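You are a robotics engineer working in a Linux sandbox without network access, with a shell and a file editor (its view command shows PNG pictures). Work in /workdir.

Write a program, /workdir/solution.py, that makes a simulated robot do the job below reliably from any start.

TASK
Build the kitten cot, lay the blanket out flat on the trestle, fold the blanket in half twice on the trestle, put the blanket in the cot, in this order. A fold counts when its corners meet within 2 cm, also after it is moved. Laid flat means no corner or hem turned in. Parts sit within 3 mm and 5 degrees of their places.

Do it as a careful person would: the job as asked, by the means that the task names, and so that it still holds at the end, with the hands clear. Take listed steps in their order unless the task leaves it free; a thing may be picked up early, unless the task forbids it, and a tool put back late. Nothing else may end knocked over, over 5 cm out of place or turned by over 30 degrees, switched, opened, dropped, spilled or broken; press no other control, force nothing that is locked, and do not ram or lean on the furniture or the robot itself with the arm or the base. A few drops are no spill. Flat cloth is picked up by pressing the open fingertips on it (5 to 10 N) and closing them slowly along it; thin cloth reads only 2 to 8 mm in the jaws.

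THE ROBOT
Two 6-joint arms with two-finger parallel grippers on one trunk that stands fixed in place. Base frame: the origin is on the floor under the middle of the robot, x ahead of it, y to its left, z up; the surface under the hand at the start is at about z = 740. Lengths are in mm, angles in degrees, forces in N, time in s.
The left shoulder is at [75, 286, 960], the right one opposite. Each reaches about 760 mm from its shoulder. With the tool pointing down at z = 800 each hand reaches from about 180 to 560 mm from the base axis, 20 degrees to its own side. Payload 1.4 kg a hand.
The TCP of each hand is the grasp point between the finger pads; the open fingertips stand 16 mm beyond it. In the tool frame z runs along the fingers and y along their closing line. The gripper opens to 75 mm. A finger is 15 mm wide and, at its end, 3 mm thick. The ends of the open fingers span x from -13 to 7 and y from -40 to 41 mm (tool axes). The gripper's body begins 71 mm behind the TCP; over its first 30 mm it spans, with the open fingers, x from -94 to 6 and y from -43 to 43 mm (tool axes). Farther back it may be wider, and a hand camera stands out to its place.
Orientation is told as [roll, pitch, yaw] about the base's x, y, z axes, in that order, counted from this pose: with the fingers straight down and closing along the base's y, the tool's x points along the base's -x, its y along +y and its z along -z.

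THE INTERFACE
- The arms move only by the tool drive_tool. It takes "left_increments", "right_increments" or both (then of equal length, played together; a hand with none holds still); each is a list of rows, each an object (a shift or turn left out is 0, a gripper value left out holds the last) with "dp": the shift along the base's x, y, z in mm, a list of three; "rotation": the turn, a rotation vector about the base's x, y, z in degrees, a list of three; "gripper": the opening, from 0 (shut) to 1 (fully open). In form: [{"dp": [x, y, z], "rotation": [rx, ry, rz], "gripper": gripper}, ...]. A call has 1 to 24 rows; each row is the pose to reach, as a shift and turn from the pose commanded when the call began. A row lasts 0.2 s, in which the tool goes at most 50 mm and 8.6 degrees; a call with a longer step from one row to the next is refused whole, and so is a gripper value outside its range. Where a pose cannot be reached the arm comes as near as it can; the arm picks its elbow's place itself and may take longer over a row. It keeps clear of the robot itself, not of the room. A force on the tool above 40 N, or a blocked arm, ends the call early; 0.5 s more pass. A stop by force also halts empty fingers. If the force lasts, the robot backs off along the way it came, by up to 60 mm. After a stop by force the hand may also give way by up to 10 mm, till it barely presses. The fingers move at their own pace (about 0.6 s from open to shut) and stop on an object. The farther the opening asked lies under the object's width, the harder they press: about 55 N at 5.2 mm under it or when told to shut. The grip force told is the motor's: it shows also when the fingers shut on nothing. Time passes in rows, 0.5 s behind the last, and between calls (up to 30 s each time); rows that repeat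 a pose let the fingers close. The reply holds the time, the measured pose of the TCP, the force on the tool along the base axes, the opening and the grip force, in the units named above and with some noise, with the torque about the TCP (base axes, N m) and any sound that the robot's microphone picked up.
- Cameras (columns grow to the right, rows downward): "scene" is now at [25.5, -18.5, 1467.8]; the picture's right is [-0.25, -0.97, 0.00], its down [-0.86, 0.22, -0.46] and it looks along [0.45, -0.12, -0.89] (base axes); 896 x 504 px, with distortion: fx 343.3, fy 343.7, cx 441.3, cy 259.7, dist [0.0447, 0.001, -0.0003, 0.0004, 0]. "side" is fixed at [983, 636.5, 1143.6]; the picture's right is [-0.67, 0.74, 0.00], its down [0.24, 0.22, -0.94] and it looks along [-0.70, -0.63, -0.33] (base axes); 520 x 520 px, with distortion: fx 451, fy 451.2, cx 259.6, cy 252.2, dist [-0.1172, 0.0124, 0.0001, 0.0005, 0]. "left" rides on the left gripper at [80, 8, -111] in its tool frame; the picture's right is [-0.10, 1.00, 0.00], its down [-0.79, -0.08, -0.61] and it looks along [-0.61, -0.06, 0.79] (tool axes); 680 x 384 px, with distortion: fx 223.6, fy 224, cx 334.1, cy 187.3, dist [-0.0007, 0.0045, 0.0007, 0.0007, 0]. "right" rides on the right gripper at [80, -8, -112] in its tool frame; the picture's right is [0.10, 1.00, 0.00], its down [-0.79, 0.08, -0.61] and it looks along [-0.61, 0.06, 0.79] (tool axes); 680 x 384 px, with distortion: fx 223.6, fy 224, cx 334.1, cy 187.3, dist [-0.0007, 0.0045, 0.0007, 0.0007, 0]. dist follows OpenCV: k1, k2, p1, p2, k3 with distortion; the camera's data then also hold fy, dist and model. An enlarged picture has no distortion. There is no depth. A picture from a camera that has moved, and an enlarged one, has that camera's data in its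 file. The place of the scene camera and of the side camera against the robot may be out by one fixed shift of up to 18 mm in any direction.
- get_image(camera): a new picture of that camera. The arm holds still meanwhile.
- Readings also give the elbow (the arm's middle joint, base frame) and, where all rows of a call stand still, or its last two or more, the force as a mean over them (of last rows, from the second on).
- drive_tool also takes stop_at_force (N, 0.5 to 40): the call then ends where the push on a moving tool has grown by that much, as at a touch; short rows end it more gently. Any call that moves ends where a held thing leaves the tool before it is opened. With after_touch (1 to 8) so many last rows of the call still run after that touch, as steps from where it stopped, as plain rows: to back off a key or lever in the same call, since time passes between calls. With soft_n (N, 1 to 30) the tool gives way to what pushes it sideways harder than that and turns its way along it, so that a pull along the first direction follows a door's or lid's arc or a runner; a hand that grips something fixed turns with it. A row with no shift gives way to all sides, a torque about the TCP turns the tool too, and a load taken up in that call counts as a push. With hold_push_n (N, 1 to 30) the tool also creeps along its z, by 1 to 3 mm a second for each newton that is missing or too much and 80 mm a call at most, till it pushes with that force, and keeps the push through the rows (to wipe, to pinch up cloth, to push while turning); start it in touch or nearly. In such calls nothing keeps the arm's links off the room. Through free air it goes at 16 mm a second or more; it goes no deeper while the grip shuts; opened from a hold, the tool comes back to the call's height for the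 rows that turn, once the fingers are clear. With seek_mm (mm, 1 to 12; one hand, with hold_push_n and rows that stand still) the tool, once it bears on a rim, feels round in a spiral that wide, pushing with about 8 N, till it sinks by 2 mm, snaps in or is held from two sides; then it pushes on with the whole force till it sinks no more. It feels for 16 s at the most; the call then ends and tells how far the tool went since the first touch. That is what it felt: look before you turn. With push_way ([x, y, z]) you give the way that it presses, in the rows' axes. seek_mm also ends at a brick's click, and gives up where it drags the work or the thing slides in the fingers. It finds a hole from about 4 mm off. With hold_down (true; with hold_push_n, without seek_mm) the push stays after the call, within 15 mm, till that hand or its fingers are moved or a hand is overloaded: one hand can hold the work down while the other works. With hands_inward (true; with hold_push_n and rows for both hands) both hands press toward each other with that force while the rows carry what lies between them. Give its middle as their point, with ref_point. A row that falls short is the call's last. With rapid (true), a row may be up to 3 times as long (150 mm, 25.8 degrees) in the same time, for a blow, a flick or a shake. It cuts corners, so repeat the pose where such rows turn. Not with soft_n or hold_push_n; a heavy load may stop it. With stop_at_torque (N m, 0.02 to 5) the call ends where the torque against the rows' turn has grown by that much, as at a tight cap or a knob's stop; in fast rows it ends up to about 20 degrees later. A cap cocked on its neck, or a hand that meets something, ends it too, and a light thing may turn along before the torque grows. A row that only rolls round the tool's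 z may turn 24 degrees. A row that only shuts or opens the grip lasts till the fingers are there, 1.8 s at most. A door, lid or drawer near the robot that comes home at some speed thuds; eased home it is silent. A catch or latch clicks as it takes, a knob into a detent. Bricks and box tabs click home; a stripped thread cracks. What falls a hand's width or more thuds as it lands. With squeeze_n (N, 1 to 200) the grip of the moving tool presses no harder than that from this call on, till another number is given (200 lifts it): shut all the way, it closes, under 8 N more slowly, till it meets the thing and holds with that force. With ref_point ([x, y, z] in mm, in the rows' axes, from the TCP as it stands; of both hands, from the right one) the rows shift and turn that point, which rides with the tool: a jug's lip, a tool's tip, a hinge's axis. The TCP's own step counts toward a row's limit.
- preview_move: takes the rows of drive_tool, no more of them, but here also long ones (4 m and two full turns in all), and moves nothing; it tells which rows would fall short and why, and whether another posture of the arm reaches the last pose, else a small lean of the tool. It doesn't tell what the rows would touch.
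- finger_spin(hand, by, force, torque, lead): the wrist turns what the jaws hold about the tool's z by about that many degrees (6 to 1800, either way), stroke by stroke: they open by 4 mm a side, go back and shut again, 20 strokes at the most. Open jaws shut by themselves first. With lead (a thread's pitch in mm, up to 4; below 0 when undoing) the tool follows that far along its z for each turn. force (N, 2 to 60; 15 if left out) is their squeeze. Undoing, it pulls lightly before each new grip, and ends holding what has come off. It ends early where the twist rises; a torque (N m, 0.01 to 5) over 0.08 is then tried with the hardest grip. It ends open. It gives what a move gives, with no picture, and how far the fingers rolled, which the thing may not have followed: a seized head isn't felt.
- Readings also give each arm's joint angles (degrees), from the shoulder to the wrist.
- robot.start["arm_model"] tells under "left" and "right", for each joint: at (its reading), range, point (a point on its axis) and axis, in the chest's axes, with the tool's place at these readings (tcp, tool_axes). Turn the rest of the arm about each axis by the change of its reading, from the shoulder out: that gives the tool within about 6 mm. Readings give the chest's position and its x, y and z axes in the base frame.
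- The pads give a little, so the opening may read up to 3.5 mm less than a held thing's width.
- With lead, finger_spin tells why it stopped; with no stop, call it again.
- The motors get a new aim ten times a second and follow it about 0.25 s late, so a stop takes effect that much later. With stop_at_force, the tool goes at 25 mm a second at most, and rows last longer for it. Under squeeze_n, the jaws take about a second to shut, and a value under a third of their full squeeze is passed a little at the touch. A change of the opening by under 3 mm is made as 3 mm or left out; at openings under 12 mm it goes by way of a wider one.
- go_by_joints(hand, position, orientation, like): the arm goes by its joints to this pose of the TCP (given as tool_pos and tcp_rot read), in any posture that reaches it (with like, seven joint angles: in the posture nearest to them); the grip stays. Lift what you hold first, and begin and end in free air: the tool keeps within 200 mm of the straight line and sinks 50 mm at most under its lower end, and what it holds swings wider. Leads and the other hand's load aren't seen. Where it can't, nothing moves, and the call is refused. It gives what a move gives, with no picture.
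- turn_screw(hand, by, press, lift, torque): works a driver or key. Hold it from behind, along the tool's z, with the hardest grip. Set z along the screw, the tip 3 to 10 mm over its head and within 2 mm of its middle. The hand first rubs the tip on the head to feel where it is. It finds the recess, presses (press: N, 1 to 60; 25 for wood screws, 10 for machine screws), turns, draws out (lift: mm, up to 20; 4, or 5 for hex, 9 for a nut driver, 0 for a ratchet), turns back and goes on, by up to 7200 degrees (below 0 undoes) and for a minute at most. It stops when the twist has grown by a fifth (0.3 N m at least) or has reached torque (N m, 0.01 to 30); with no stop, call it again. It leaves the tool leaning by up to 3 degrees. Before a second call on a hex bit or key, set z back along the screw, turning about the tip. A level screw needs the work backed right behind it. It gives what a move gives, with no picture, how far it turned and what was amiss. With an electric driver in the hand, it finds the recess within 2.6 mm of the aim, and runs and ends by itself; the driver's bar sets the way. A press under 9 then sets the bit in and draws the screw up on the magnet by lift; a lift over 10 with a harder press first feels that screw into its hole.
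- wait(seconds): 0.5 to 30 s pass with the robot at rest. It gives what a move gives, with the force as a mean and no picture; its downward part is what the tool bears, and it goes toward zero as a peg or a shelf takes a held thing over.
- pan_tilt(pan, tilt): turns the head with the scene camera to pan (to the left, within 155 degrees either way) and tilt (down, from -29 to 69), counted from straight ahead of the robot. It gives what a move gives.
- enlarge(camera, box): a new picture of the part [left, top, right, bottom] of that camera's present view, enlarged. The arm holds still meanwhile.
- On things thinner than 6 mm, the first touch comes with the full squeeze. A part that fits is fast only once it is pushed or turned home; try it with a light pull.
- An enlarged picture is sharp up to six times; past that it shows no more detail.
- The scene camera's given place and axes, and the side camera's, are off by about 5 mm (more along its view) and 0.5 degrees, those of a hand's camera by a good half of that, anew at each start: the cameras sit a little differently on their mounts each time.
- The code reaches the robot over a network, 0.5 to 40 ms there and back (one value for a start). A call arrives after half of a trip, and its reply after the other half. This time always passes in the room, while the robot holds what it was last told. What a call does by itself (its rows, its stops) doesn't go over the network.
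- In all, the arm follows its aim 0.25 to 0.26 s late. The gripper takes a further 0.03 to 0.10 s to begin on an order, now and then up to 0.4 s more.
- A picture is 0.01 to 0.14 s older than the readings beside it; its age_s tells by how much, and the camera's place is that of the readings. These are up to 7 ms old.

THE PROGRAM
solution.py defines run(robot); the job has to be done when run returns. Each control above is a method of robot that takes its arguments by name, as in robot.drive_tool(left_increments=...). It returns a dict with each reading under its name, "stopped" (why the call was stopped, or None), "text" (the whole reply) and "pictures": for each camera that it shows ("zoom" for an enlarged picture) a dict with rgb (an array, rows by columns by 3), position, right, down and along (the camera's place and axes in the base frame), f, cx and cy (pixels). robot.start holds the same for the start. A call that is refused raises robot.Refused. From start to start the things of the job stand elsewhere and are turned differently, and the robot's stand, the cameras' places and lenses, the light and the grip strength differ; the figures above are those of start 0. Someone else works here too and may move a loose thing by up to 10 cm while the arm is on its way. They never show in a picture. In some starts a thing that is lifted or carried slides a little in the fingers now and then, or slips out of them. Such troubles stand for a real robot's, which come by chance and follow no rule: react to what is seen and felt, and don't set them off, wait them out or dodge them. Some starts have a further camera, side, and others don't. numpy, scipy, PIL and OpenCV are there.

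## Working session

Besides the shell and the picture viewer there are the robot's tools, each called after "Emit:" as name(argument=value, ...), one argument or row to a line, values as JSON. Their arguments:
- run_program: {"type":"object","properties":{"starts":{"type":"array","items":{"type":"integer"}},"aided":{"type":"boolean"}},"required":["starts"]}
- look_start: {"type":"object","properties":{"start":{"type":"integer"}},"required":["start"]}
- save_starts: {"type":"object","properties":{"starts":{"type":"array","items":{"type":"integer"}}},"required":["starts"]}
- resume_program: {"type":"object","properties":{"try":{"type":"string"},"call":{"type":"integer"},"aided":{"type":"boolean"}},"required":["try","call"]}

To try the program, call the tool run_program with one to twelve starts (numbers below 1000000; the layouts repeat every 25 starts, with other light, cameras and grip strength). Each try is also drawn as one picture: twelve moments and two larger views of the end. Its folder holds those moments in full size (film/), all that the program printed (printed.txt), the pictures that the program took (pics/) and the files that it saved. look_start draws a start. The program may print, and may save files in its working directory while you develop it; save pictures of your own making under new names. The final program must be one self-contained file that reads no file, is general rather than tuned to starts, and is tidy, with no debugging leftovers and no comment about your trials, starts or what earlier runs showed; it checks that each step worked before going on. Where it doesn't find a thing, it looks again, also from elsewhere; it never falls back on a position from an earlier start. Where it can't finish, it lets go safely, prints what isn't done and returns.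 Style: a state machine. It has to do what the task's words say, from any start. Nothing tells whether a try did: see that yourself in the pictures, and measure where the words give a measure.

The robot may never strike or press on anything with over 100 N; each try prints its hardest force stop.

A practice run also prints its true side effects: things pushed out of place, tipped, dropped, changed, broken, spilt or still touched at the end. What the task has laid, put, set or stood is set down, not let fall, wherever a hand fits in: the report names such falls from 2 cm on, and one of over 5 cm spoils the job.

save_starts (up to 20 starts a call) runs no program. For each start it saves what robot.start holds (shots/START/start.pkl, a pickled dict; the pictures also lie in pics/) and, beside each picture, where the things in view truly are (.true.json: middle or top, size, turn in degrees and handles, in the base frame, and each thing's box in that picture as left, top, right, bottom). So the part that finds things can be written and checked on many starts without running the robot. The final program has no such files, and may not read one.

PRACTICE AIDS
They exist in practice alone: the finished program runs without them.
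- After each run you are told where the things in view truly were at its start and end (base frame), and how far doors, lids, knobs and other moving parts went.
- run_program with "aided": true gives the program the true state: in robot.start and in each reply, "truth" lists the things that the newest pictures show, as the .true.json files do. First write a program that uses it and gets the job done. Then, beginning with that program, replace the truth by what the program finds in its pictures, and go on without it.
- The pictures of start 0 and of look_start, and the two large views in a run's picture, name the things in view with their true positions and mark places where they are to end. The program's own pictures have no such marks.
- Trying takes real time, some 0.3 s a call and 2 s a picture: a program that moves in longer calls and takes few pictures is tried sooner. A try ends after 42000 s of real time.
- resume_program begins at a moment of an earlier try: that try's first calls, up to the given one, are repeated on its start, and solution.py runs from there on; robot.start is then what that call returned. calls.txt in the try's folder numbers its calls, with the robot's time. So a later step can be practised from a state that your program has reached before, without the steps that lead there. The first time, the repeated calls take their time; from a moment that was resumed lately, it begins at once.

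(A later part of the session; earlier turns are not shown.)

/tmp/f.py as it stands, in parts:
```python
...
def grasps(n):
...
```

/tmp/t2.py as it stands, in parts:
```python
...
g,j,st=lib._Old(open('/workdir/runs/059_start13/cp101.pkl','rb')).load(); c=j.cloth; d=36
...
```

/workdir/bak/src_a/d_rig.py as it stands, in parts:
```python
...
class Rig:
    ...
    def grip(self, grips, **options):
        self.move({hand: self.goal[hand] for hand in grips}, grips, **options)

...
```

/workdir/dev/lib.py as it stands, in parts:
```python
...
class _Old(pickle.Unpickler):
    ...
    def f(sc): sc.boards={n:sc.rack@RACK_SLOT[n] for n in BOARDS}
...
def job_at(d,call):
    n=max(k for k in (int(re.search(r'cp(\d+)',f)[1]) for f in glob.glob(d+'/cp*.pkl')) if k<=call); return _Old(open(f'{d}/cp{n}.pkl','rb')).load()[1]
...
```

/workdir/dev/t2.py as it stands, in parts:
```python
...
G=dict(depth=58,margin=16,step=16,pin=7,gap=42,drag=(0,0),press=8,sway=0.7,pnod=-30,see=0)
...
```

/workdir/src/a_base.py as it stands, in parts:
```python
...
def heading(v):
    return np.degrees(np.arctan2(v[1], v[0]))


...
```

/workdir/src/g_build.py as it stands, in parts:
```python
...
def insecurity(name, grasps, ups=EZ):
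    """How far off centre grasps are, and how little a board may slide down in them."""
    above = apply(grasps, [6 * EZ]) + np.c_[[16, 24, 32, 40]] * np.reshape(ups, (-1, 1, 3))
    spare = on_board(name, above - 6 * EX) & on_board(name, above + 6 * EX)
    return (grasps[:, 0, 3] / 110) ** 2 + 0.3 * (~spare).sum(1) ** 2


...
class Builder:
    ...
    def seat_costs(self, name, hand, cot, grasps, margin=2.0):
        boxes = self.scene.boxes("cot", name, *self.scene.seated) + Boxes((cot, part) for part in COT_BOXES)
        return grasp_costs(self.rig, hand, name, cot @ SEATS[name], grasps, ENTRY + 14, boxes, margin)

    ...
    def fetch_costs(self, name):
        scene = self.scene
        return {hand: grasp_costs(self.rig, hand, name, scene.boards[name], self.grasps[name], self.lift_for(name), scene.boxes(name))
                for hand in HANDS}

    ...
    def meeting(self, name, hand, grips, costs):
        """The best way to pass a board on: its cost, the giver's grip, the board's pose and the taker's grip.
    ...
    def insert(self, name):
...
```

View /tmp/m.png

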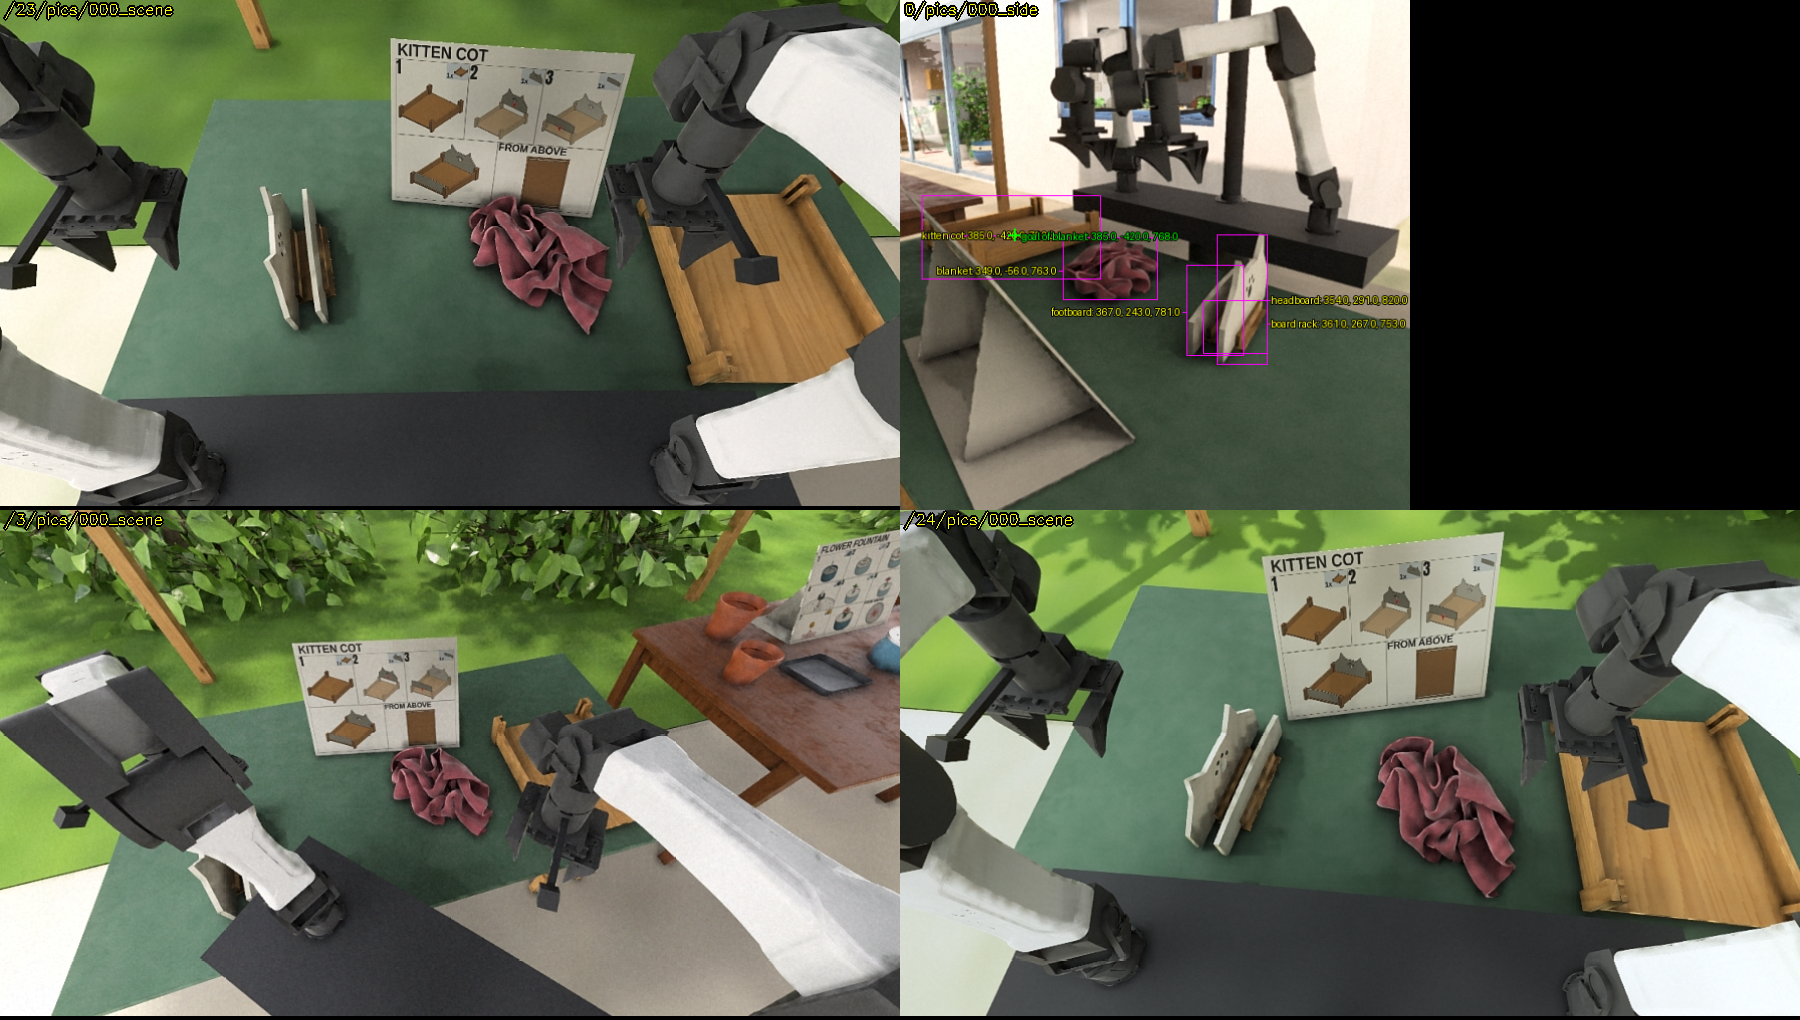

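```bash
cd /workdir; awk '/STATE MAKE_ROOM/,/STATE INSPECT/' runs/128_start217/log.txt | cut -c1-170; for s in 223 224 200; do grep -E "nudge|\] leaflet" runs/128_start$s/log.txt | cut -c1-150; done; sed -n 108,215p src/g_build.py
```

```text
[172 t=253.3 r=384] STATE MAKE_ROOM 
[173 t=253.3 r=384] cot [ 514.9 -396.4  740. ] -60.09 0.92 
[173 t=253.3 r=385] spot [425.6 -13.  740. ] -0.15 [47.8 18.6 26.9 32.3] 20 
[174 t=253.3 r=386] empty rack [438.3 367.7 741.3] 28.97 0.90 
[174 t=253.3 r=386] slide rack left [444. 447. 740.] 28.97 
[177 t=260.9 r=392] took left 25.40 [-0.  -0.2  0.7] 
[181 t=266.5 r=398] empty rack [446.7 440.  740. ] 28.74 0.86 
[181 t=266.5 r=398] nudge left -23.85 [608.2 240.2 740. ] [643.2 242.  740. ] -90.15 
[185 t=278.9 r=411] leaflet [635.5 238.8 740. ] -89.43 0.80 0.47 
[185 t=278.9 r=412] drag right 6.53 [ 477.8 -254.5  790. ] [ 0.6  0.3 -0.8] to [ 636.7 -457.5  740. ] -86.97 
[187 t=284.3 r=417] cot [ 514.7 -396.5  740. ] -60.12 0.94 
[190 t=288.3 r=420] took right 12.00 [-0.3 -1.3  0.6] 
[195 t=296.6 r=436] cot [ 625.8 -453.6  740. ] -86.90 0.98 
[195 t=296.6 r=437] drag right 3.47 [ 553.  -599.3  790. ] [ 0.6  0.  -0.8] to [ 599.4 -469.8  740. ] -90.69 
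[197 t=300.0 r=440] cot [ 625.7 -453.   740. ] -86.88 0.85 
[200 t=303.9 r=443] took right 12.00 [-2.2 -0.8  0.4] 
[205 t=309.6 r=455] cot [ 597.6 -463.3  740. ] -89.74 0.86 
[205 t=309.6 r=455] spot [425.6  -3.  740. ] -0.15 [47.8 18.7 19.1 38.8] 15 
checkpoint 205
[205 t=309.6 r=455] STATE INSPECT 
[135 t=204.5 r=335] nudge right 170.00 [ 571.8 -105.9  740. ] [ 605.8 -120.1  740. ] -91.13 
[140 t=219.7 r=352] leaflet [ 599.4 -107.6  740. ] -91.74 0.75 0.66 
[6 t=6.0 r=12] leaflet [578.8 -30.5 740. ] -77.58 0.77 0.41 
[186 t=284.5 r=438] nudge left -170.00 [578.8 -30.5 740. ] [611.5 -13.7 740. ] -84.32 
[193 t=306.1 r=455] leaflet [612.3 -17.1 740. ] -84.54 0.75 0.49 
[142 t=213.7 r=353] nudge right 170.00 [648.  124.4 740. ] [681.3 108.8 740. ] -93.52 
[148 t=228.8 r=366] leaflet [680.8 122.  740. ] -95.78 0.75 0.48 
    """Takes the boards from the rack, passes them from hand to hand and slides them into the cot's posts."""

    def __init__(self, rig, scene):
        self.rig, self.scene, self.rng = rig, scene, np.random.default_rng(0)
        self.grasps = {name: board_grasps(name) for name in BOARDS}
        self.holder = self.grip = self.spared = None
        self.placed = False

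    def approach(self, hand, pose, opening=JAWS):
        self.rig.travel({hand: pose @ STAND_OFF}, self.scene.boxes(), {hand: opening})

    def take(self, hand, pose, thickness):
        """Moves the open fingers over a board, a rail or ribs and closes them; tells whether they hold it."""
        rig = self.rig
        rig.move({hand: pose @ STAND_OFF}, bias=rig.sag([hand]), rows=2, more=True)
        rig.move({hand: pose}, pace=0.5)
        rig.settle([hand], 2.5, 2)
        rig.stay([hand], {hand: 0})
        trace("took", hand, rig.gap(hand), (inverse(pose) @ rig.pose(hand))[:3, 3])
        if abs(rig.gap(hand) - thickness) < 3:
            return True
        self.release(hand)
        return False

    def release(self, hand):
        rig = self.rig
        rig.move({hand: rig.pose(hand)}, bias=unbiased([hand]), more=True)
        rig.stay([hand], {hand: max(JAWS, rig.gap(hand) + 18)}, more=True)
        rig.load[hand] = ()
        rig.move({hand: rig.goal[hand] @ STAND_OFF})

    def free_for_cot(self, poses, margin):
        """Which poses have the cot on the trestle and clear of the other things."""
        scene = self.scene
        around = scene.boxes("cot", "table", *scene.seated)
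        rim = np.concatenate([COT_RIM] + [apply(SEATS[name], part[::2]) for name in scene.seated for part in BOARDS[name]])
        brink = np.clip(astray(poses, scene.cot) / 4, 12, 36)[..., None, None]
        return (scene.on_table(apply(poses, FEET), brink).all(-1)
                & (around.distance(apply(poses, rim)).min(-1) > min(around.distance(apply(scene.cot, rim)).min(), margin)))

    def steer_cot(self, goal, tolerance):
        """Slides the cot to a pose in as many pulls as it takes; a pull turns it by about a degree in 5 mm at most."""
        def way_left(cot):
            far, turned = norm(cot[:2, 3] - goal[:2, 3]), 5 * abs(wrap(heading(cot[:3, 0]) - heading(goal[:3, 0])))
            return max(far, turned) + 0.3 * min(far, turned)

        for pulls in range(7):
            trace("astray", astray(self.scene.cot, goal))
            if astray(self.scene.cot, goal) < tolerance + 3 * pulls:
                return
            self.drag_cot(lambda cot: way_left(cot) / 20, 8000, min(1.3 * way_left(self.scene.cot), 260))
        raise Trouble("the cot does not go where it is to be")

    def drag_cot(self, cost_of, count, longest=100):
        """Slides the cot by a rail to the pose of least cost that one pull can bring it to."""
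        rig, scene = self.rig, self.scene
        holds, slides = drags(self.rng, count, longest)
        fits = self.free_for_cot(scene.cot @ slides[:, 1:], 8).all(1) & (scene.body.distance(apply(scene.cot, holds)) > 85)
        if self.spared is not None:
            fits &= norm(holds - self.spared) > 150
        holds, slides, best = holds[fits], slides[fits], (np.inf, None, None)
        costs = np.array([cost_of(end) for end in scene.cot @ slides[:, -1]])
        for i, hand in itertools.product(np.argsort(costs)[:600], set(HANDS) - {self.holder}):
            if costs[i] >= best[0]:
                break
            grasps = frame(turn(EZ, 90), holds[i]) @ plate_grasps([0], [0], range(-60, 61, 10))
            poses = scene.cot @ slides[i][:, None] @ grasps
            digging = poses[0, :, :3, 2] @ unit(poses[-1, 0, :3, 3] - poses[0, 0, :3, 3])
            strains = (strain(rig, hand, poses[0], scene.boxes("blanket"), margin=0)
                       + strain(rig, hand, np.r_[poses, poses @ STAND_OFF], scene.boxes("cot", "blanket", *scene.seated)).max(0)
                       + (1 + grasps[:, 2, 2]) + 20 * np.maximum(digging, 0) ** 2)
            if costs[i] + 0.3 * strains.min() < best[0]:
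                best = costs[i] + 0.3 * strains.min(), hand, poses[:, np.argmin(strains)]
        cost, hand, poses = best
        if not np.isfinite(cost):
            raise Trouble("the cot can't be brought within reach")
        goal = poses[-1] @ inverse(poses[0]) @ scene.cot
        trace("drag", hand, cost, poses[0, :3, 3], poses[0, :3, 2], "to", goal[:3, 3], heading(goal[:3, 0]))
        scene.make_way(hand, poses)
        self.approach(hand, poses[0])
        before = scene.cot
        scene.find_cot()
        if apart(before, scene.cot)[0] < 5 and self.take(hand, poses[0], ON_RAIL):
            try:
                rig.move({hand: poses[1:]}, pace=0.25)
                rig.settle([hand], 4, 2)
            finally:
                scene.expect_cot(poses[np.argmin(norm(tip(poses) - tip(rig.pose(hand))))] @ inverse(poses[0]) @ scene.cot)
            self.release(hand)
        scene.find_cot()

    def slide_rack(self, goals):
        """Slides the empty rack, by a pair of its ribs, to the first of some poses that is within reach."""
        rig, scene = self.rig, self.scene
        for goal, hand in itertools.product(goals, HANDS):
            poses = np.array([scene.rack, goal])[:, None] @ RIB_GRASPS
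            strains = strain(rig, hand, np.r_[poses, poses @ STAND_OFF], scene.boxes("rack", "blanket", *BOARDS), 50).max(0) + RIB_GRASPS[:, 2, 2]
            if strains.min() < 2:
                trace("slide rack", hand, goal[:3, 3], heading(goal[:3, 0]))
                scene.make_way(hand, poses[:, np.argmin(strains)])
                self.approach(hand, poses[0, np.argmin(strains)], ON_RIBS + 22)
                if self.take(hand, poses[0, np.argmin(strains)], ON_RIBS):
                    rig.move({hand: poses[1, np.argmin(strains)]}, pace=0.4)
                    scene.rack = goal
                    self.release(hand)
                return scene.find_empty_rack()
        raise Trouble("the rack is out of reach")
```

```bash
cd /workdir; cat src/d_rig.py
```

```text
# ---------------------------------------------------------------- the robot


class Trouble(Exception):
    """A step did not work out."""


class Stopped(Trouble):
    """The robot ended a move early."""


class Short(Stopped):
    """An arm did not get all the way."""


class Unseen(Trouble):
    """A thing was not found in the pictures."""


class Calibration:
    """How an arm's readings differ from where it is: a shift, and a zero and a gain for each joint."""

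    SPREAD = np.r_[12, 12, 6, 0.5, 0.5, 0.5, 3, 3, 3, np.full(6, 0.008)]
    MIDDLE = np.array([0, 30, 90, 40, 0, 0])

    def __init__(self, hand, values=np.zeros(15)):
        self.hand, self.values = hand, values

    def _error(self, joints):
        return self.values[3:9] + self.values[9:] * (joints - self.MIDDLE)

    def joints(self, told):
        joints = solve_arm(self.hand, shift(self.values[:3]) @ told)[0]
        return joints + self._error(joints)

    def told(self, joints):
        return shift(-self.values[:3]) @ tool_pose(self.hand, joints - self._error(joints))


class Rig:
    """Moves the arms to absolute poses and takes pictures, both corrected by what it has measured."""

    ROW_MM, ROW_DEGREES, ROWS = 46.0, 7.8, 24
    STIFFNESS = np.array([80.0, 80.0, 80.0, 10.0, 10.0, 10.0]) * 1000

    def __init__(self, robot):
        self.robot = robot
        self.reading = robot.start
        self.calibration = {hand: Calibration(hand) for hand in HANDS}
        self.bias = unbiased(HANDS)
        self.command = {hand: self.told(hand) for hand in HANDS}
        self.sent, self.goal, self.queue = dict(self.command), dict(self.command), []
        self.opening = {hand: self.gap(hand) for hand in HANDS}
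        self.load = {hand: () for hand in HANDS}
        self.gains, self.correction = np.ones(3), np.eye(4)
        self.view = Picture(robot.start["pictures"]["scene"])
        self.hand_views = {hand: Picture(robot.start["pictures"][hand], correction=inverse(self.told(hand)))
                           for hand in HANDS}

    def told(self, hand):
        rotation = Rotation.from_euler("xyz", self.reading[hand + "_tcp_rot"], True).as_matrix()
        return frame(rotation @ DOWN, self.reading[hand + "_tool_pos"])

    def solve(self, hand, poses):
        joints, slack = solve_arm(hand, poses)
        return joints, np.minimum(slack, solve_arm(hand, self.calibration[hand].told(joints))[1])

    def joints(self, hand):
        return self.calibration[hand].joints(self.told(hand))

    def pose(self, hand):
        return tool_pose(hand, self.joints(hand))

    def gap(self, hand):
        return self.reading[hand + "_finger_gap"]

    def posture(self, hand):
        return solve_arm(hand, self.goal[hand])[0]

    def balls(self, hand):
        return arm_balls(hand, self.posture(hand), self.opening[hand], self.load[hand])

    def lean(self, hand, force):
        """The added bias with which the soft joints push with a force at the fingertips."""
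        tips = tip(tool_pose(hand, self.posture(hand) + np.r_[np.zeros((1, 6)), 0.1 * np.eye(6)]))
        return np.degrees((tips[1:] - tips[0]) / np.radians(0.1) @ force / self.STIFFNESS)

    def play(self, paths, grips=None, pace=1.0, bias=None, rows=1, more=False, **options):
        """Plays joint paths of equal length together, easing in and out.

        grips gives a hand's opening, or its openings spread over the move; bias the joint angles
        by which the command is to lie past the path's end. With more, the move goes out with the next one.
        """
        bias = {hand: (bias or {}).get(hand, self.bias[hand]) for hand in paths}
        motor, effort = {}, 1e-6
        for hand, path in paths.items():
            aims = solve_arm(hand, self.calibration[hand].told(path))[0]
            first = solve_arm(hand, self.command[hand])[0] - aims[0]
            motor[hand] = np.clip(aims + np.linspace(first, bias[hand], len(path)), *MOTOR_RANGE[hand].T)
            poses = tool_pose(hand, motor[hand])
            turns = Rotation.from_matrix(poses[1:, :3, :3] @ poses[:-1, :3, :3].swapaxes(1, 2)).magnitude()
            effort = np.maximum.reduce([effort + 0 * turns, np.degrees(turns) / self.ROW_DEGREES,
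                                        norm(np.diff(poses[:, :3, 3], axis=0)) / self.ROW_MM / pace,
                                        np.abs(np.diff(motor[hand], axis=0)).max(1) / 12.0])
        spent = np.r_[0, np.cumsum(effort)]
        rows = max(rows, int(np.ceil(spent[-1] + min(2.0, 1.5 * np.sqrt(spent[-1])))))
        speeds = np.minimum(np.minimum(np.arange(1, rows + 1), np.arange(rows, 0, -1)), 3)
        while spent[-1] * speeds.max() / speeds.sum() > 1:
            speeds = np.insert(speeds, len(speeds) // 2, speeds.max())
        marks = spent[-1] * np.cumsum(speeds) / speeds.sum()
        rows = [{} for _ in marks]
        for hand, path in paths.items():
            track = tool_pose(hand, np.stack([np.interp(marks, spent, q) for q in motor[hand].T], 1))
            grip = np.ravel((grips or {}).get(hand, self.opening[hand]))
            openings = np.interp(np.linspace(0, 1, len(marks) + 1)[1:], np.linspace(0, 1, len(grip)), grip)
            for row, pose, opening in zip(rows, track, openings):
                row[hand] = pose, opening
            self.command[hand], self.opening[hand] = rows[-1][hand]
            self.goal[hand], self.bias[hand] = tool_pose(hand, path[-1]), bias[hand]
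        self.queue += rows
        while self.queue and not more:
            self._send(options)

    def _send(self, options):
        rows, self.queue = self.queue[:self.ROWS], self.queue[self.ROWS:]
        hands = [hand for hand in HANDS if any(hand in row for row in rows)]
        increments = {}
        for hand in hands:
            start, step = self.sent[hand], {"dp": [0, 0, 0]}
            for row in rows:
                if hand in row:
                    pose, opening = row[hand]
                    step = {"dp": (pose[:3, 3] - start[:3, 3]).round(3).tolist(),
                            "rotation": turn_vector(pose[:3, :3] @ start[:3, :3].T).round(3).tolist(),
                            "gripper": float(np.clip(opening / 75.0, 0, 1))}
                    self.sent[hand] = pose
                increments.setdefault(hand + "_increments", []).append(step)
        try:
            self.reading = self.robot.drive_tool(**increments, **options)
            stop = self.reading["stopped"]
        except self.robot.Refused as refusal:
            stop = "a move was refused: %s" % refusal
        if stop or "out of reach" in self.reading["text"]:
            self.queue = []
            for hand in HANDS:
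                self.stand(hand)
            raise Stopped(stop) if stop else Short("a pose was out of reach")

    def stand(self, hand):
        """Commands a hand to where it is, so that its command is known again after a stop."""
        pose, reading = self.told(hand), self.reading
        with contextlib.suppress(self.robot.Refused):
            self.reading = self.robot.go_by_joints(hand=hand, position=reading[hand + "_tool_pos"],
                                                   orientation=reading[hand + "_tcp_rot"], like=reading[hand + "_joint angles"])
        trace("stand", hand, self.reading is not reading, apart(pose, self.told(hand)))
        self.sent[hand] = self.command[hand] = pose
        self.goal[hand], self.bias[hand] = tool_pose(hand, self.calibration[hand].joints(pose)), np.zeros(6)
        self.opening[hand] = self.gap(hand) * (self.reading[hand + "_grasp_force"] < 10)

    def move(self, goals, grips=None, **options):
        """Moves hands in straight lines, each to a pose or through equally many poses."""
        self.play({hand: solve_arm(hand, dense([self.goal[hand], *np.reshape(goal, (-1, 4, 4))]))[0]
                   for hand, goal in goals.items()}, grips, **options)

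    def stay(self, hands, grips=None, **options):
        self.move({hand: self.goal[hand] for hand in hands}, grips, **options)

    def sag(self, hands, share=1.0):
        """The bias that takes out what leaves the hands off their goals."""
        return {hand: np.clip(self.bias[hand] + share * (self.posture(hand) - self.joints(hand)),
                              -MOST_BIAS, MOST_BIAS) for hand in hands}

    def settle(self, hands, tolerance=2.0, rounds=3):
        probes = np.array([(0, 0, 16), (60, 0, 0), (0, 60, 0)])
        for _ in range(rounds):
            off = [hand for hand in hands
                   if norm(apply(self.goal[hand], probes) - apply(self.pose(hand), probes)).max() > tolerance]
            if off:
                self.stay(off, bias=self.sag(off))

    def detours(self, hand, start, end):
        """Pairs of postures to pass on the way: the straight way first, then ever wider ones."""
        rng, thirds, ends = np.random.default_rng(0), np.linspace(start, end, 4)[1:3], tool_pose(hand, np.array([start, end]))
        yield thirds
        for attempt in range(1, 300):
            lift = np.array([0, -1, -0.3, 0, 0, 0]) * min(attempt, 4) * 6
            stray = (rng.normal(size=6) + 0.5 * rng.normal(size=(2, 6))) * min(max(attempt - 4, 0) ** 0.7 * 2, 40)
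            stops = np.clip(thirds + lift + stray, *(MOTOR_RANGE[hand] + (6, -6)).T)
            yield stops
            aside = shift(rng.normal((0, 0, 40), min(30 + 2 * attempt, 110), (2, 3)))
            joints, slack = self.solve(hand, aside @ ends @ shift(-50 * EZ))
            yield np.where(slack[:, None] > 5, joints, stops)

    def route(self, hand, end, boxes, opening, margin):
        """A clear joint path to a posture; None if there is none."""
        start, other = self.posture(hand), self.balls(OTHER[hand])

        def room(path):
            balls = arm_balls(hand, path, opening, self.load[hand])
            return np.minimum(clearance(balls, boxes), between(balls, other) - 14)

        shares = np.linspace(0, 1, 49)
        ends = np.minimum(room(np.array([start, end])) - 2, margin)
        needed = np.interp(shares, [0, 0.25, 0.75, 1], [ends[0], margin, margin, ends[1]])
        if between(arm_balls(hand, end, opening), other) < -15:
            return None
        for stops in self.detours(hand, start, end):
            path = np.stack([np.interp(shares, np.linspace(0, 1, 4), q) for q in np.r_[[start], stops, [end]].T], 1)
            wrists = arm_points(hand, path)[0][:, 3] - ARM_BASE[hand]
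            ahead = wrists[:, 0] * np.cos(np.radians(path[:, 0])) + wrists[:, 1] * np.sin(np.radians(path[:, 0]))
            if ahead.min() > min(80, ahead[0] - 1, ahead[-1] - 1) and (room(path) >= needed).all():
                return path
        return None if margin < 15 else self.route(hand, end, boxes, opening, margin / 2)

    def travel(self, goals, boxes, grips=None, **options):
        """Takes hands through free air to poses, together where their ways are clear of each other."""
        openings = {**self.opening, **(grips or {})}
        paths = {hand: self.route(hand, solve_arm(hand, pose)[0], boxes, openings[hand], 26) for hand, pose in goals.items()}
        paths = {hand: path for hand, path in paths.items() if path is not None}
        if not paths:
            raise Trouble("no clear way for the arm")
        if len(paths) == 2:
            gaps = between(*(arm_balls(hand, paths[hand], 75, self.load[hand]) for hand in HANDS))
            if gaps.min() < min(35, gaps[0] - 2, gaps[-1] - 2):
                paths.popitem()
        self.play(paths, grips, bias=unbiased(hand for hand in paths if not len(self.load[hand])), **options)
        if len(paths) < len(goals):
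            self.travel({hand: pose for hand, pose in goals.items() if hand not in paths}, boxes, grips, **options)

    def look(self):
        self.view = Picture(self.robot.get_image(camera="scene")["pictures"]["scene"], self.gains, self.correction)
        return self.view

    def close_up(self, points, margin=4, camera="scene"):
        view, gains, correction = self.view, self.gains, self.correction
        if camera in HANDS:
            view, gains, correction = self.hand_views[camera], 1.0, self.pose(camera) @ inverse(self.told(camera))
            points = apply(inverse(self.pose(camera)), points)
        pixels = view.pixels(points)
        low = np.clip(pixels.min(0) - margin, 0, view.size - 20)
        high = np.clip(pixels.max(0) + margin, low + 20, view.size)
        reply = self.robot.enlarge(camera=camera, box=[int(v) for v in np.r_[low, high]])
        return Picture(reply["pictures"]["zoom"], gains, correction)


def unbiased(hands):
    return {hand: np.zeros(6) for hand in hands}


def dense(poses, steps=8):
    """Tool poses between the given ones, with the fingertips going in straight lines."""
    ends = np.asarray(poses) @ shift(TIP)
    between_them = [blend(a, b, (i + 1) / steps) for a, b in zip(ends, ends[1:]) for i in range(steps)]
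    return np.array([ends[0]] + between_them) @ shift(-TIP)
```

```bash
cd /workdir; sed -n 236,385p src/g_build.py; grep -n "def put_back" -A22 src/g_build.py;  grep -n "def back_off" -A24 src/g_build.py; sed -n 126,145p src/e_survey.py
```

```text
    def seat_costs(self, name, hand, cot, grasps, margin=2.0):
        boxes = self.scene.boxes("cot", name, *self.scene.seated) + Boxes((cot, part) for part in COT_BOXES)
        return grasp_costs(self.rig, hand, name, cot @ SEATS[name], grasps, ENTRY + 14, boxes, margin)

    def lift_for(self, name):
        height = self.scene.boards[name][2, 3] - TABLE_Z
        return 50 if height < 18 else POST_TOP + 20 - height

    def fetch_costs(self, name):
        scene = self.scene
        return {hand: grasp_costs(self.rig, hand, name, scene.boards[name], self.grasps[name], self.lift_for(name), scene.boxes(name))
                for hand in HANDS}

    def bring_within_reach(self, name):
        """Slides the cot until a hand reaches the board's seat with a grasp that is to be had, at first or second hand."""
        def reach(cot):
            seats = {hand: self.seat_costs(name, hand, cot, grasps) for hand in HANDS}
            cramped = max(64 - scene.body.distance(apply(cot @ SEATS[name], FOOT_MARKS + 90 * EZ)).min(), 0) / 8
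            awkward = np.clip(min((seats[hand] + takes[hand]).min() for hand in HANDS) / 3 - 1.7, 0, 1.3)
            return cramped + awkward + min(np.sort(costs)[3] for costs in seats.values())

        scene, grasps, fetches = self.scene, self.grasps[name], self.fetch_costs(name)
        takes = {OTHER[hand]: np.min([fetches[OTHER[hand]]] + [costs[i] + 2 * crowding(grasps[i], grasps) for i in np.argsort(costs)[:80]], 0)
                 for hand, costs in fetches.items()}
        for allowed in (1.8, 2.6, 3.2, 4.0, 5.5):
            trace("reach", reach(scene.cot))
            if reach(scene.cot) < allowed:
                return
            self.drag_cot(lambda cot: reach(cot) + astray(cot, scene.cot) / 200,
                          300 if np.isfinite(reach(scene.cot)) else 1500)
        raise Trouble("the posts stay out of reach")

    def meeting_costs(self, name, places, grips):
        """How awkward it is for both hands to hold a board in each of these poses."""
        scene, eye = self.scene, self.rig.view.eye
        solved = {hand: self.rig.solve(hand, places @ [grip, grip @ STAND_OFF]) for hand, grip in grips.items()}
        slack = np.min([slack for _, slack in solved.values()], (0, 1))
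        fits = np.flatnonzero(slack > 6)[:1500]
        costs, places = np.full(len(places), np.inf), places[fits]
        balls = [arm_balls(hand, solved[hand][0][0, fits], JAWS) for hand in HANDS]
        points, boxes = apply(places, board_points(name, 45)), scene.boxes()
        backed = [arm_balls(hand, solved[hand][0][1, fits], JAWS) for hand in reversed(HANDS)]
        room = np.min([between(*balls), *map(between, balls, backed), boxes.distance(points).min(1)]
                      + [clearance(b, boxes) for b in balls + backed], 0)
        behind = eye + (points - eye) * (eye[2] - TABLE_Z) / (eye[2] - points[..., 2:])
        seen = ((np.minimum(*(sight(eye, behind, b) for b in balls)) > 5) & (behind[..., 0] > 220)
                & scene.on_table(behind) & (scene.boxes("table", "cot", "blanket").distance(behind) > 20))
        facing = np.abs((places[:, :3, 1] * unit(places[:, :3, 3] - eye)).sum(1))
        costs[fits] = (np.where(room > 6, np.maximum(40 - room, 0) / 12, np.inf) ** 2 + (np.maximum(22 - slack[fits], 0) / 8) ** 2
                       + 3 * (1 - seen.mean(1)) + 4 * np.maximum(0.45 - facing, 0) + 1 - places[:, 2, 2]
                       + 0.5 * (1 - places[:, :3, 0] @ scene.cot[:3, 0])
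                       + 0.5 * sum(insecurity(name, grip[fits], places[:, 2, :3]) for grip in grips.values()))
        return costs

    def meeting(self, name, hand, grips, costs):
        """The best way to pass a board on: its cost, the giver's grip, the board's pose and the taker's grip.

        A grip with which the taker can't seat the board costs the further passes that it calls for.
        """
        cot, rng, count, grasps = self.scene.cot, self.rng, 40000, self.grasps[name]
        ends = self.seat_costs(name, OTHER[hand], cot, grasps)
        if ends.min() > max(4.5, self.seat_costs(name, hand, cot, grasps).min()):
            wanted = self.meeting(name, OTHER[hand], grasps, 3 * insecurity(name, grasps))[1]
            ends = 8 + (norm(apply(grasps, HAND_MARKS) - apply(wanted, HAND_MARKS)).max(1) / 30) ** 2
        else:
            ends = np.minimum(ends, 11 + insecurity(name, grasps))
        i, j = np.unique([draw_lots(rng, costs / 5, 20000), draw_lots(rng, ends / 5, 20000)], axis=1)
        costs = costs[i] + ends[j]
        pairs = draw_lots(rng, costs + crowding(grips[i], grasps[j]), count)
        draws = rng.uniform((240, -250, 860, -35, -35, -180), (460, 250, 1020, 35, 35, 180), (count, 6))
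        for spread in (1.0, 0.6, 0.3, 0.0):
            places = frame(Rotation.from_euler("xyz", draws[:, 3:], True).as_matrix(), draws[:, :3])
            totals = costs[pairs] + self.meeting_costs(name, places, {hand: grips[i[pairs]], OTHER[hand]: grasps[j[pairs]]})
            best = np.repeat(np.argsort(totals)[:40], 25)
            pairs, draws = pairs[best], draws[best] + spread * rng.normal(0, (30, 30, 20, 8, 8, 10), (len(best), 6))
        return totals[best[0]], grips[i[pairs[0]]], places[best[0]], grasps[j[pairs[0]]]

    def hold(self, name, hand, grip):
        self.holder, self.grip = hand, grip
        points = apply(inverse(grip), board_points(name, 28))
        self.rig.load[hand] = np.c_[points, np.full(len(points), 8)]

    def watch(self, name, lookout=None):
        """Measures how the board sits in the hand; tells whether that could be seen."""
        rig, hand = self.rig, self.holder
        if rig.gap(hand) < 4:
            raise Trouble("the %s slipped out" % name)
        guess = rig.pose(hand) @ inverse(self.grip)
        pose = self.scene.see_board(name, guess, ((0.5, 6, 0.5), (10, 1.5, 10)), lookout, self.grip[:3, 3])
        if pose is None or ((pose - guess) @ self.grip)[2, 3] > 14 or abs((inverse(pose) @ rig.pose(hand))[1, 3]) > 11:
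            return False
        self.hold(name, hand, inverse(pose) @ rig.pose(hand))
        return True

    def fetch(self, name):
        rig, scene, grasps, options = self.rig, self.scene, self.grasps[name], []
        place, lift = scene.boards[name], self.lift_for(name)
        for hand, costs in self.fetch_costs(name).items():
            if np.isfinite(costs).any():
                direct = costs + 2 * self.seat_costs(name, hand, scene.cot, grasps) - insecurity(name, grasps)
                cost, grip, _, _ = self.meeting(name, hand, grasps, costs)
                options += [(direct.min(), hand, grasps[np.argmin(direct)]), (cost + 1, hand, grip)]
        cost, hand, grip = min(options, key=lambda option: option[0], default=(np.inf, None, None))
        if not np.isfinite(cost):
            raise Trouble("the %s is out of reach" % name)
        trace("fetch", name, hand, cost, grip[:3, 3], grip[:3, 2])
        scene.make_way(hand, [place @ grip])
        self.approach(hand, place @ grip)
        seen = scene.see_board(name, place, ((1, 0.3, 3), (10, 10, 1)))
        if (seen is not None and apart(seen, place)[0] > 12) or not self.take(hand, place @ grip, ON_BOARD):
            raise Trouble("the %s is not where it was" % name)
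        del scene.boards[name]
        self.placed = False
        self.hold(name, hand, inverse(place) @ rig.pose(hand))
        rig.move({hand: shift(lift * EZ) @ rig.goal[hand]}, pace=0.25, bias={hand: rig.bias[hand] + rig.lean(hand, 2 * EZ)})
        self.watch(name)

    def can_insert(self, name, margin):
        return self.seat_costs(name, self.holder, self.scene.cot, self.grip[None], margin)[0] < 7

    def pass_on(self, name, allowed):
        rig, scene, giver, taker = self.rig, self.scene, self.holder, OTHER[self.holder]
        cost, _, place, grip = self.meeting(name, giver, self.grip[None], np.zeros(1))
        if cost > allowed:
            raise Trouble("the hands can't meet")
        trace("meeting", cost, place[:3, 3], place[:3, 0], place[:3, 2], grip[:3, 3], grip[:3, 2])
        scene.make_way(giver, [place @ self.grip])
        rig.travel({giver: place @ self.grip}, scene.boxes())
        self.watch(name)
        rig.move({giver: place @ self.grip}, bias=rig.sag([giver]))
        self.approach(taker, place @ grip)
        self.watch(name)
        place = rig.pose(giver) @ inverse(self.grip)
        if not self.take(taker, place @ grip, ON_BOARD):
            raise Trouble("the other hand missed the %s" % name)
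        self.hold(name, taker, self.grip @ inverse(rig.pose(giver)) @ rig.pose(taker))
        self.release(giver)
        scene.rest([giver], 2)

    def feet(self, name):
        """How far the two ends of the held board's foot are from their places, in the cot's axes."""
        pose = inverse(self.scene.cot @ SEATS[name]) @ self.rig.pose(self.holder) @ inverse(self.grip)
        return apply(pose, FOOT_ENDS) - FOOT_ENDS

    def post_lookout(self, name):
        """Puts the free hand where its camera sees the foot of the held board and both posts."""
        rig, scene, hand = self.rig, self.scene, OTHER[self.holder]
        seat, view = scene.cot @ SEATS[name], rig.hand_views[hand]
        marks = apply(seat, FOOT_MARKS * (1, 1, 2) + ENTRY * EZ)
        fingers = hand_balls(75.0)[len(HAND_BALLS):]
525:    def put_back(self, name):
526-        """Stands the held board in the rack again."""
527-        rig, hand = self.rig, self.holder
528-        poses = self.scene.rack @ RACK_SLOT[name] @ frame(about(2, np.array([0, np.pi]))) @ self.grip
529-        pose = poses[np.argmax(rig.solve(hand, poses)[1])]
530-        with contextlib.suppress(Trouble):
531-            self.scene.make_way(hand, [pose])
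532-            rig.travel({hand: shift(50 * EZ) @ pose}, self.scene.boxes())
533-            rig.settle([hand])
534-            rig.move({hand: pose}, pace=0.2)
535-        self.release(hand)
514:    def back_off(self):
515-        """Frees the hands that hold no board, and lifts a held board clear."""
516-        if self.holder and self.rig.gap(self.holder) < 4:
517-            self.holder = None
518-        for hand in sorted(HANDS, key=lambda hand: hand == self.holder):
519-            with contextlib.suppress(Trouble):
520-                if hand == self.holder:
521-                    self.lift_clear()
522-                elif self.rig.gap(hand) < JAWS + 5:
523-                    self.release(hand)
524-
525-    def put_back(self, name):
526-        """Stands the held board in the rack again."""
527-        rig, hand = self.rig, self.holder
528-        poses = self.scene.rack @ RACK_SLOT[name] @ frame(about(2, np.array([0, np.pi]))) @ self.grip
529-        pose = poses[np.argmax(rig.solve(hand, poses)[1])]
530-        with contextlib.suppress(Trouble):
531-            self.scene.make_way(hand, [pose])
532-            rig.travel({hand: shift(50 * EZ) @ pose}, self.scene.boxes())
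533-            rig.settle([hand])
534-            rig.move({hand: pose}, pace=0.2)
535-        self.release(hand)
    def boxes(self, *left_out):
        items = [(pose, np.concatenate(BOARDS[name])) for name, pose in self.boards.items() if name not in left_out]
        if self.cot is not None and "cot" not in left_out:
            items += [(self.cot, part) for part in COT_BOXES]
        if self.heap is not None and "blanket" not in left_out:
            items.append(self.heap)
        if self.rack is not None and "rack" not in left_out:
            items.append((self.rack, RACK))
        if self.leaflet is not None and "leaflet" not in left_out:
            items.append((self.leaflet @ frame(turn(EX, -26.6)), block((-210, 210), (0, 110), (0, 297))))
        return self.body + Boxes(items + ([] if "table" in left_out else TABLE_TOP.items))

    def room(self, points, **moved):
        """How far points on the trestle are from the things that stand on it, some of which may be thought of as moved."""
        things = ((moved.get(name, getattr(self, name)), part) for name, part in (("cot", COT_RIM), ("rack", RACK), ("leaflet", LEAFLET[0])))
        return Boxes((pose, np.r_[part - 500 * EZ, part + 500 * EZ]) for pose, part in things if pose is not None).distance(points)

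    def rest(self, hands=HANDS, which=0):
        self.rig.travel({hand: rest_pose(hand, which) for hand in hands}, self.boxes())
```

```bash
cd /workdir; sed -n 1,62p src/g_build.py; awk '/STATE FETCH/{on=1} on{print}' runs/128_start118/log.txt | grep -v checkpoint | head -40 | cut -c1-200
```

```text
# ---------------------------------------------------------------- building the cot

ENTRY = POST_TOP - COT_FLOOR
FEET = block((-138, 138), (-SLOT_Y, SLOT_Y), [0])
FOOT_ENDS = block((-BOARD_HALF, BOARD_HALF), [0], [0])
FOOT_MARKS = block((-134, -80, 80, 134), [0], (0, 40))
WIGGLE = np.c_[np.linspace(0, 1, 12), np.sin(np.arange(1, 13) * np.pi / 2)]
JAWS, STAND_OFF = 34.0, shift(-70 * EZ)
# What the jaws read when they are shut on a board, on a rail of the cot and on a pair of the rack's ribs.
ON_BOARD, ON_RAIL, ON_RIBS = 8.5, 12.0, 26.0


def plate_grasps(xs, zs, tilts):
    """Tool poses that close on the faces of an upright plate, in the plate's frame."""
    x, z, tilt, flip = np.array(list(itertools.product(xs, zs, tilts, (0, 180))), float).T
    return frame(about(1, np.radians(tilt)) @ DOWN @ about(2, np.radians(flip)), np.c_[x, 0 * x, z])


RIB_GRASPS = RACK_SLOT["footboard"] @ plate_grasps([0], [6], range(-50, 51, 10)) @ shift(-TIP)


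def on_board(name, points):
    flat = points.reshape(-1, 3)[:, ::2]
    hulls = [cv2.convexHull(part[:, ::2].astype(np.float32))[:, 0] for part in BOARDS[name]]
    return np.any([within(hull, flat) for hull in hulls], 0).reshape(points.shape[:-1])


def board_points(name, step):
    points = block(np.linspace(-130, 130, round(260 / step) + 1), [0], np.arange(4, 150, step))
    return points[on_board(name, points)]


def board_grasps(name):
    """The grasps that have the pads on a board and keep its edge off the palm."""
    grasps = plate_grasps(range(-120, 121, 15), range(22, 135, 9), range(-96, 97, 12))
    pads = apply(grasps, [(6, 0, 17), (-6, 0, 17), (6, 0, -8), (-14, 0, -8)])
    grasps = grasps[(on_board(name, pads) & ((norm(pads - PAW) > 22) | (name != "headboard"))).all(1)]
    x, _, z = np.moveaxis((board_points(name, 7) - grasps[:, None, :3, 3]) @ grasps[:, :3, :3], -1, 0)
    return grasps[(z > np.where((x > -112) & (x < 22), -42, -85)).all(1)]


def strain(rig, hand, poses, boxes, opening=JAWS, margin=2.0):
    """How near tool poses are to the arm's limits and to obstacles; infinite where they can't be taken."""
    joints, slack = rig.solve(hand, poses)
    costs, fits = np.full(slack.shape, np.inf), slack > 3
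    room = clearance(arm_balls(hand, joints[fits], opening), boxes) - margin
    costs[fits] = np.where(room > 0, (np.maximum(14 - slack[fits], 0) / 6) ** 2 + (np.maximum(10 - room, 0) / 8) ** 2, np.inf)
    return costs


def insecurity(name, grasps, ups=EZ):
    """How far off centre grasps are, and how little a board may slide down in them."""
    above = apply(grasps, [6 * EZ]) + np.c_[[16, 24, 32, 40]] * np.reshape(ups, (-1, 1, 3))
    spare = on_board(name, above - 6 * EX) & on_board(name, above + 6 * EX)
    return (grasps[:, 0, 3] / 110) ** 2 + 0.3 * (~spare).sum(1) ** 2


def grasp_costs(rig, hand, name, place, grasps, lift, boxes, margin=2.0):
    """The cost of taking a board from a place, or setting it down there, with each grasp."""
    poses = np.array([place @ grasps, shift(lift * EZ) @ place @ grasps, place @ grasps @ STAND_OFF])
[3 t=4.9 r=6] STATE FETCH_BOARD 
[3 t=4.9 r=12] reach inf 
[3 t=4.9 r=20] drag right 2.19 [ 460. -329.  790.] [ 0.2 -0.  -1. ] to [ 399.8 -494.1  740. ] -83.89 
[5 t=13.2 r=28] cot [ 431.9 -470.3  740. ] -90.08 0.97 
[8 t=17.3 r=31] took right 11.90 [ 1.5 -0.5  2. ] 
[13 t=23.1 r=41] cot [ 405.2 -489.   740. ] -82.77 0.96 
[13 t=23.1 r=41] reach 1.82 
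[13 t=23.1 r=44] fetch headboard left 14.03 [-75.  -0.  85.] [ 0.7  0.  -0.7] 
[16 t=31.4 r=52] board headboard 0.99 [-0.1  0.5  0. ] [0.4 0.1 0.2] ERR [3.2 7.5 2.6] 0.04 d001_board.jpg
[19 t=35.4 r=56] took left 8.60 [0.4 0.8 0.8] 
[21 t=37.5 r=61] board headboard 0.99 [ 1.1 -0.6 -3.1] [0.2 0.2 0.1] ERR [2.8 9.  1.2] -0.67 d002_board.jpg
[21 t=37.5 r=61] STATE PASS_BOARD 
[21 t=37.5 r=62] meeting 12.39 [227.3 -14.3 858.7] [ 0.  -1.   0.2] [0.3 0.2 0.9] [60.  0. 85.] [-0.9  0.  -0.5] 
[23 t=43.2 r=71] board headboard 0.97 [-1.   1.  -0.7] [-0.4  0.6  0.7] ERR [1.1 5.2 2.6] -0.80 d003_board.jpg
[26 t=47.6 r=77] board headboard 0.98 [ 0.6 -1.4 -0.7] [-0.1  0.  -0.2] ERR [0.8 5.9 2.4] -0.20 d004_board.jpg
[29 t=51.6 r=83] took right 8.60 [ 0.3 -0.6  1. ] 
[32 t=60.2 r=95] STATE PASS_BOARD 
Could not pass the boards from hand to hand: the hands can't meet.
TROUBLE the hands can't meet [('pass_board', 111), ('pass_on', 360)]
[36 t=67.9 r=107] STATE PASS_BOARD 
Could not pass the boards from hand to hand: the hands can't meet.
TROUBLE the hands can't meet [('pass_board', 111), ('pass_on', 360)]
[37 t=71.0 r=113] STATE PASS_BOARD 
Could not pass the boards from hand to hand: the hands can't meet.
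TROUBLE the hands can't meet [('pass_board', 111), ('pass_on', 360)]
[39 t=75.2 r=120] STATE PASS_BOARD 
Could not pass the boards from hand to hand: the hands can't meet.
TROUBLE the hands can't meet [('pass_board', 111), ('pass_on', 360)]
[41 t=79.4 r=128] STATE PASS_BOARD 
Could not pass the boards from hand to hand: the hands can't meet.
TROUBLE the hands can't meet [('pass_board', 111), ('pass_on', 360)]
[42 t=82.4 r=134] STATE PASS_BOARD 
Could not pass the boards from hand to hand: the hands can't meet.
TROUBLE the hands can't meet [('pass_board', 111), ('pass_on', 360)]
[44 t=86.5 r=142] STATE PASS_BOARD 
Could not pass the boards from hand to hand: the hands can't meet.
TROUBLE the hands can't meet [('pass_board', 111), ('pass_on', 360)]
[45 t=89.6 r=148] STATE PASS_BOARD 
Could not pass the boards from hand to hand: the hands can't meet.
TROUBLE the hands can't meet [('pass_board', 111), ('pass_on', 360)]
```

```bash
cd /workdir; cat > /tmp/a.py <<'EOF'
import sys; sys.path.insert(0,'/workdir/dev')
from lib import *
j=job_at('/workdir/runs/128_start118',32); b=j.builder; name='headboard'; G=b.grasps[name]; sc=j.scene
d=lambda g:'(%d,%d,%d,%s)'%(g[0,3],g[2,3],np.degrees(np.arctan2(g[0,2],-g[2,2])),'+' if g[1,1]>0 else '-')
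print(d(b.grip), len(G))
for h in HANDS:
    c=b.seat_costs(name,h,sc.cot,G); print(h,np.isfinite(c).sum(),(c<7).sum(),[(d(G[i]),round(c[i],1)) for i in np.argsort(c)[[0,1,3,8,20,40,80,120]]])
r=b.meeting(name,'left',G,3*insecurity(name,G)); print('wanted',r[0],d(r[1]),d(r[3]))
r=b.meeting(name,'right',b.grip[None],np.zeros(1)); print(r[0],d(r[1]),d(r[3]))
j=job_at('/workdir/runs/128_start118',3); j.scene.cot=sc.cot; b=j.builder; f=b.fetch_costs(name)['left']; print(np.isfinite(f).sum(),[(d(G[i]),round(f[i],1)) for i in np.argsort(f)[[0,1,2,3,5,8,12,20,40,60]]])
print(heading(j.scene.boards[name][:3,0]),heading((sc.cot@SEATS[name])[:3,0]),(sc.cot@SEATS[name])[:3,3])
EOF
python3 /tmp/a.py; grep -h -E "fetch|meeting" runs/125_start18/log.txt | cut -c1-170; grep -n "HAND_MARKS =" src/*.py
```

```text
(59,84,-59,-) 516
left 0 0 [('(-120,22,96,+)', np.float64(inf)), ('(-120,22,96,-)', np.float64(inf)), ('(-120,22,84,-)', np.float64(inf)), ('(-120,22,48,+)', np.float64(inf)), ('(-120,40,84,+)', np.float64(inf)), ('(-120,58,59,-)', np.float64(inf)), ('(-105,49,48,-)', np.float64(inf)), ('(-90,40,84,+)', np.float64(inf))]
right 67 66 [('(-60,85,59,+)', np.float64(0.3)), ('(-75,76,36,-)', np.float64(0.5)), ('(-75,85,36,-)', np.float64(0.5)), ('(-75,94,36,-)', np.float64(0.7)), ('(-60,94,59,+)', np.float64(1.6)), ('(-60,103,48,-)', np.float64(3.1)), ('(120,49,-48,-)', np.float64(inf)), ('(-120,31,72,+)', np.float64(inf))]
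wanted 3.8683365536086844 (75,94,-59,-) (-60,85,59,+)
inf (59,84,-59,-) (120,49,-96,+)
63 [('(-60,85,59,+)', np.float64(0.3)), ('(-75,94,36,+)', np.float64(0.5)), ('(-75,103,36,+)', np.float64(0.5)), ('(-75,94,48,+)', np.float64(0.5)), ('(-75,85,48,+)', np.float64(0.5)), ('(-75,94,59,+)', np.float64(0.5)), ('(-90,67,48,+)', np.float64(0.7)), ('(-105,49,48,+)', np.float64(0.9)), ('(-90,76,72,+)', np.float64(2.1)), ('(-60,112,72,+)', np.float64(5.1))]
-4.950587863188314 -82.7661772071608 [ 575.8 -467.3  768. ]
src/e_survey.py:5:HAND_MARKS = np.array([(0, 38, 0), (0, -38, 0), (86, 0, -120)], float)
```

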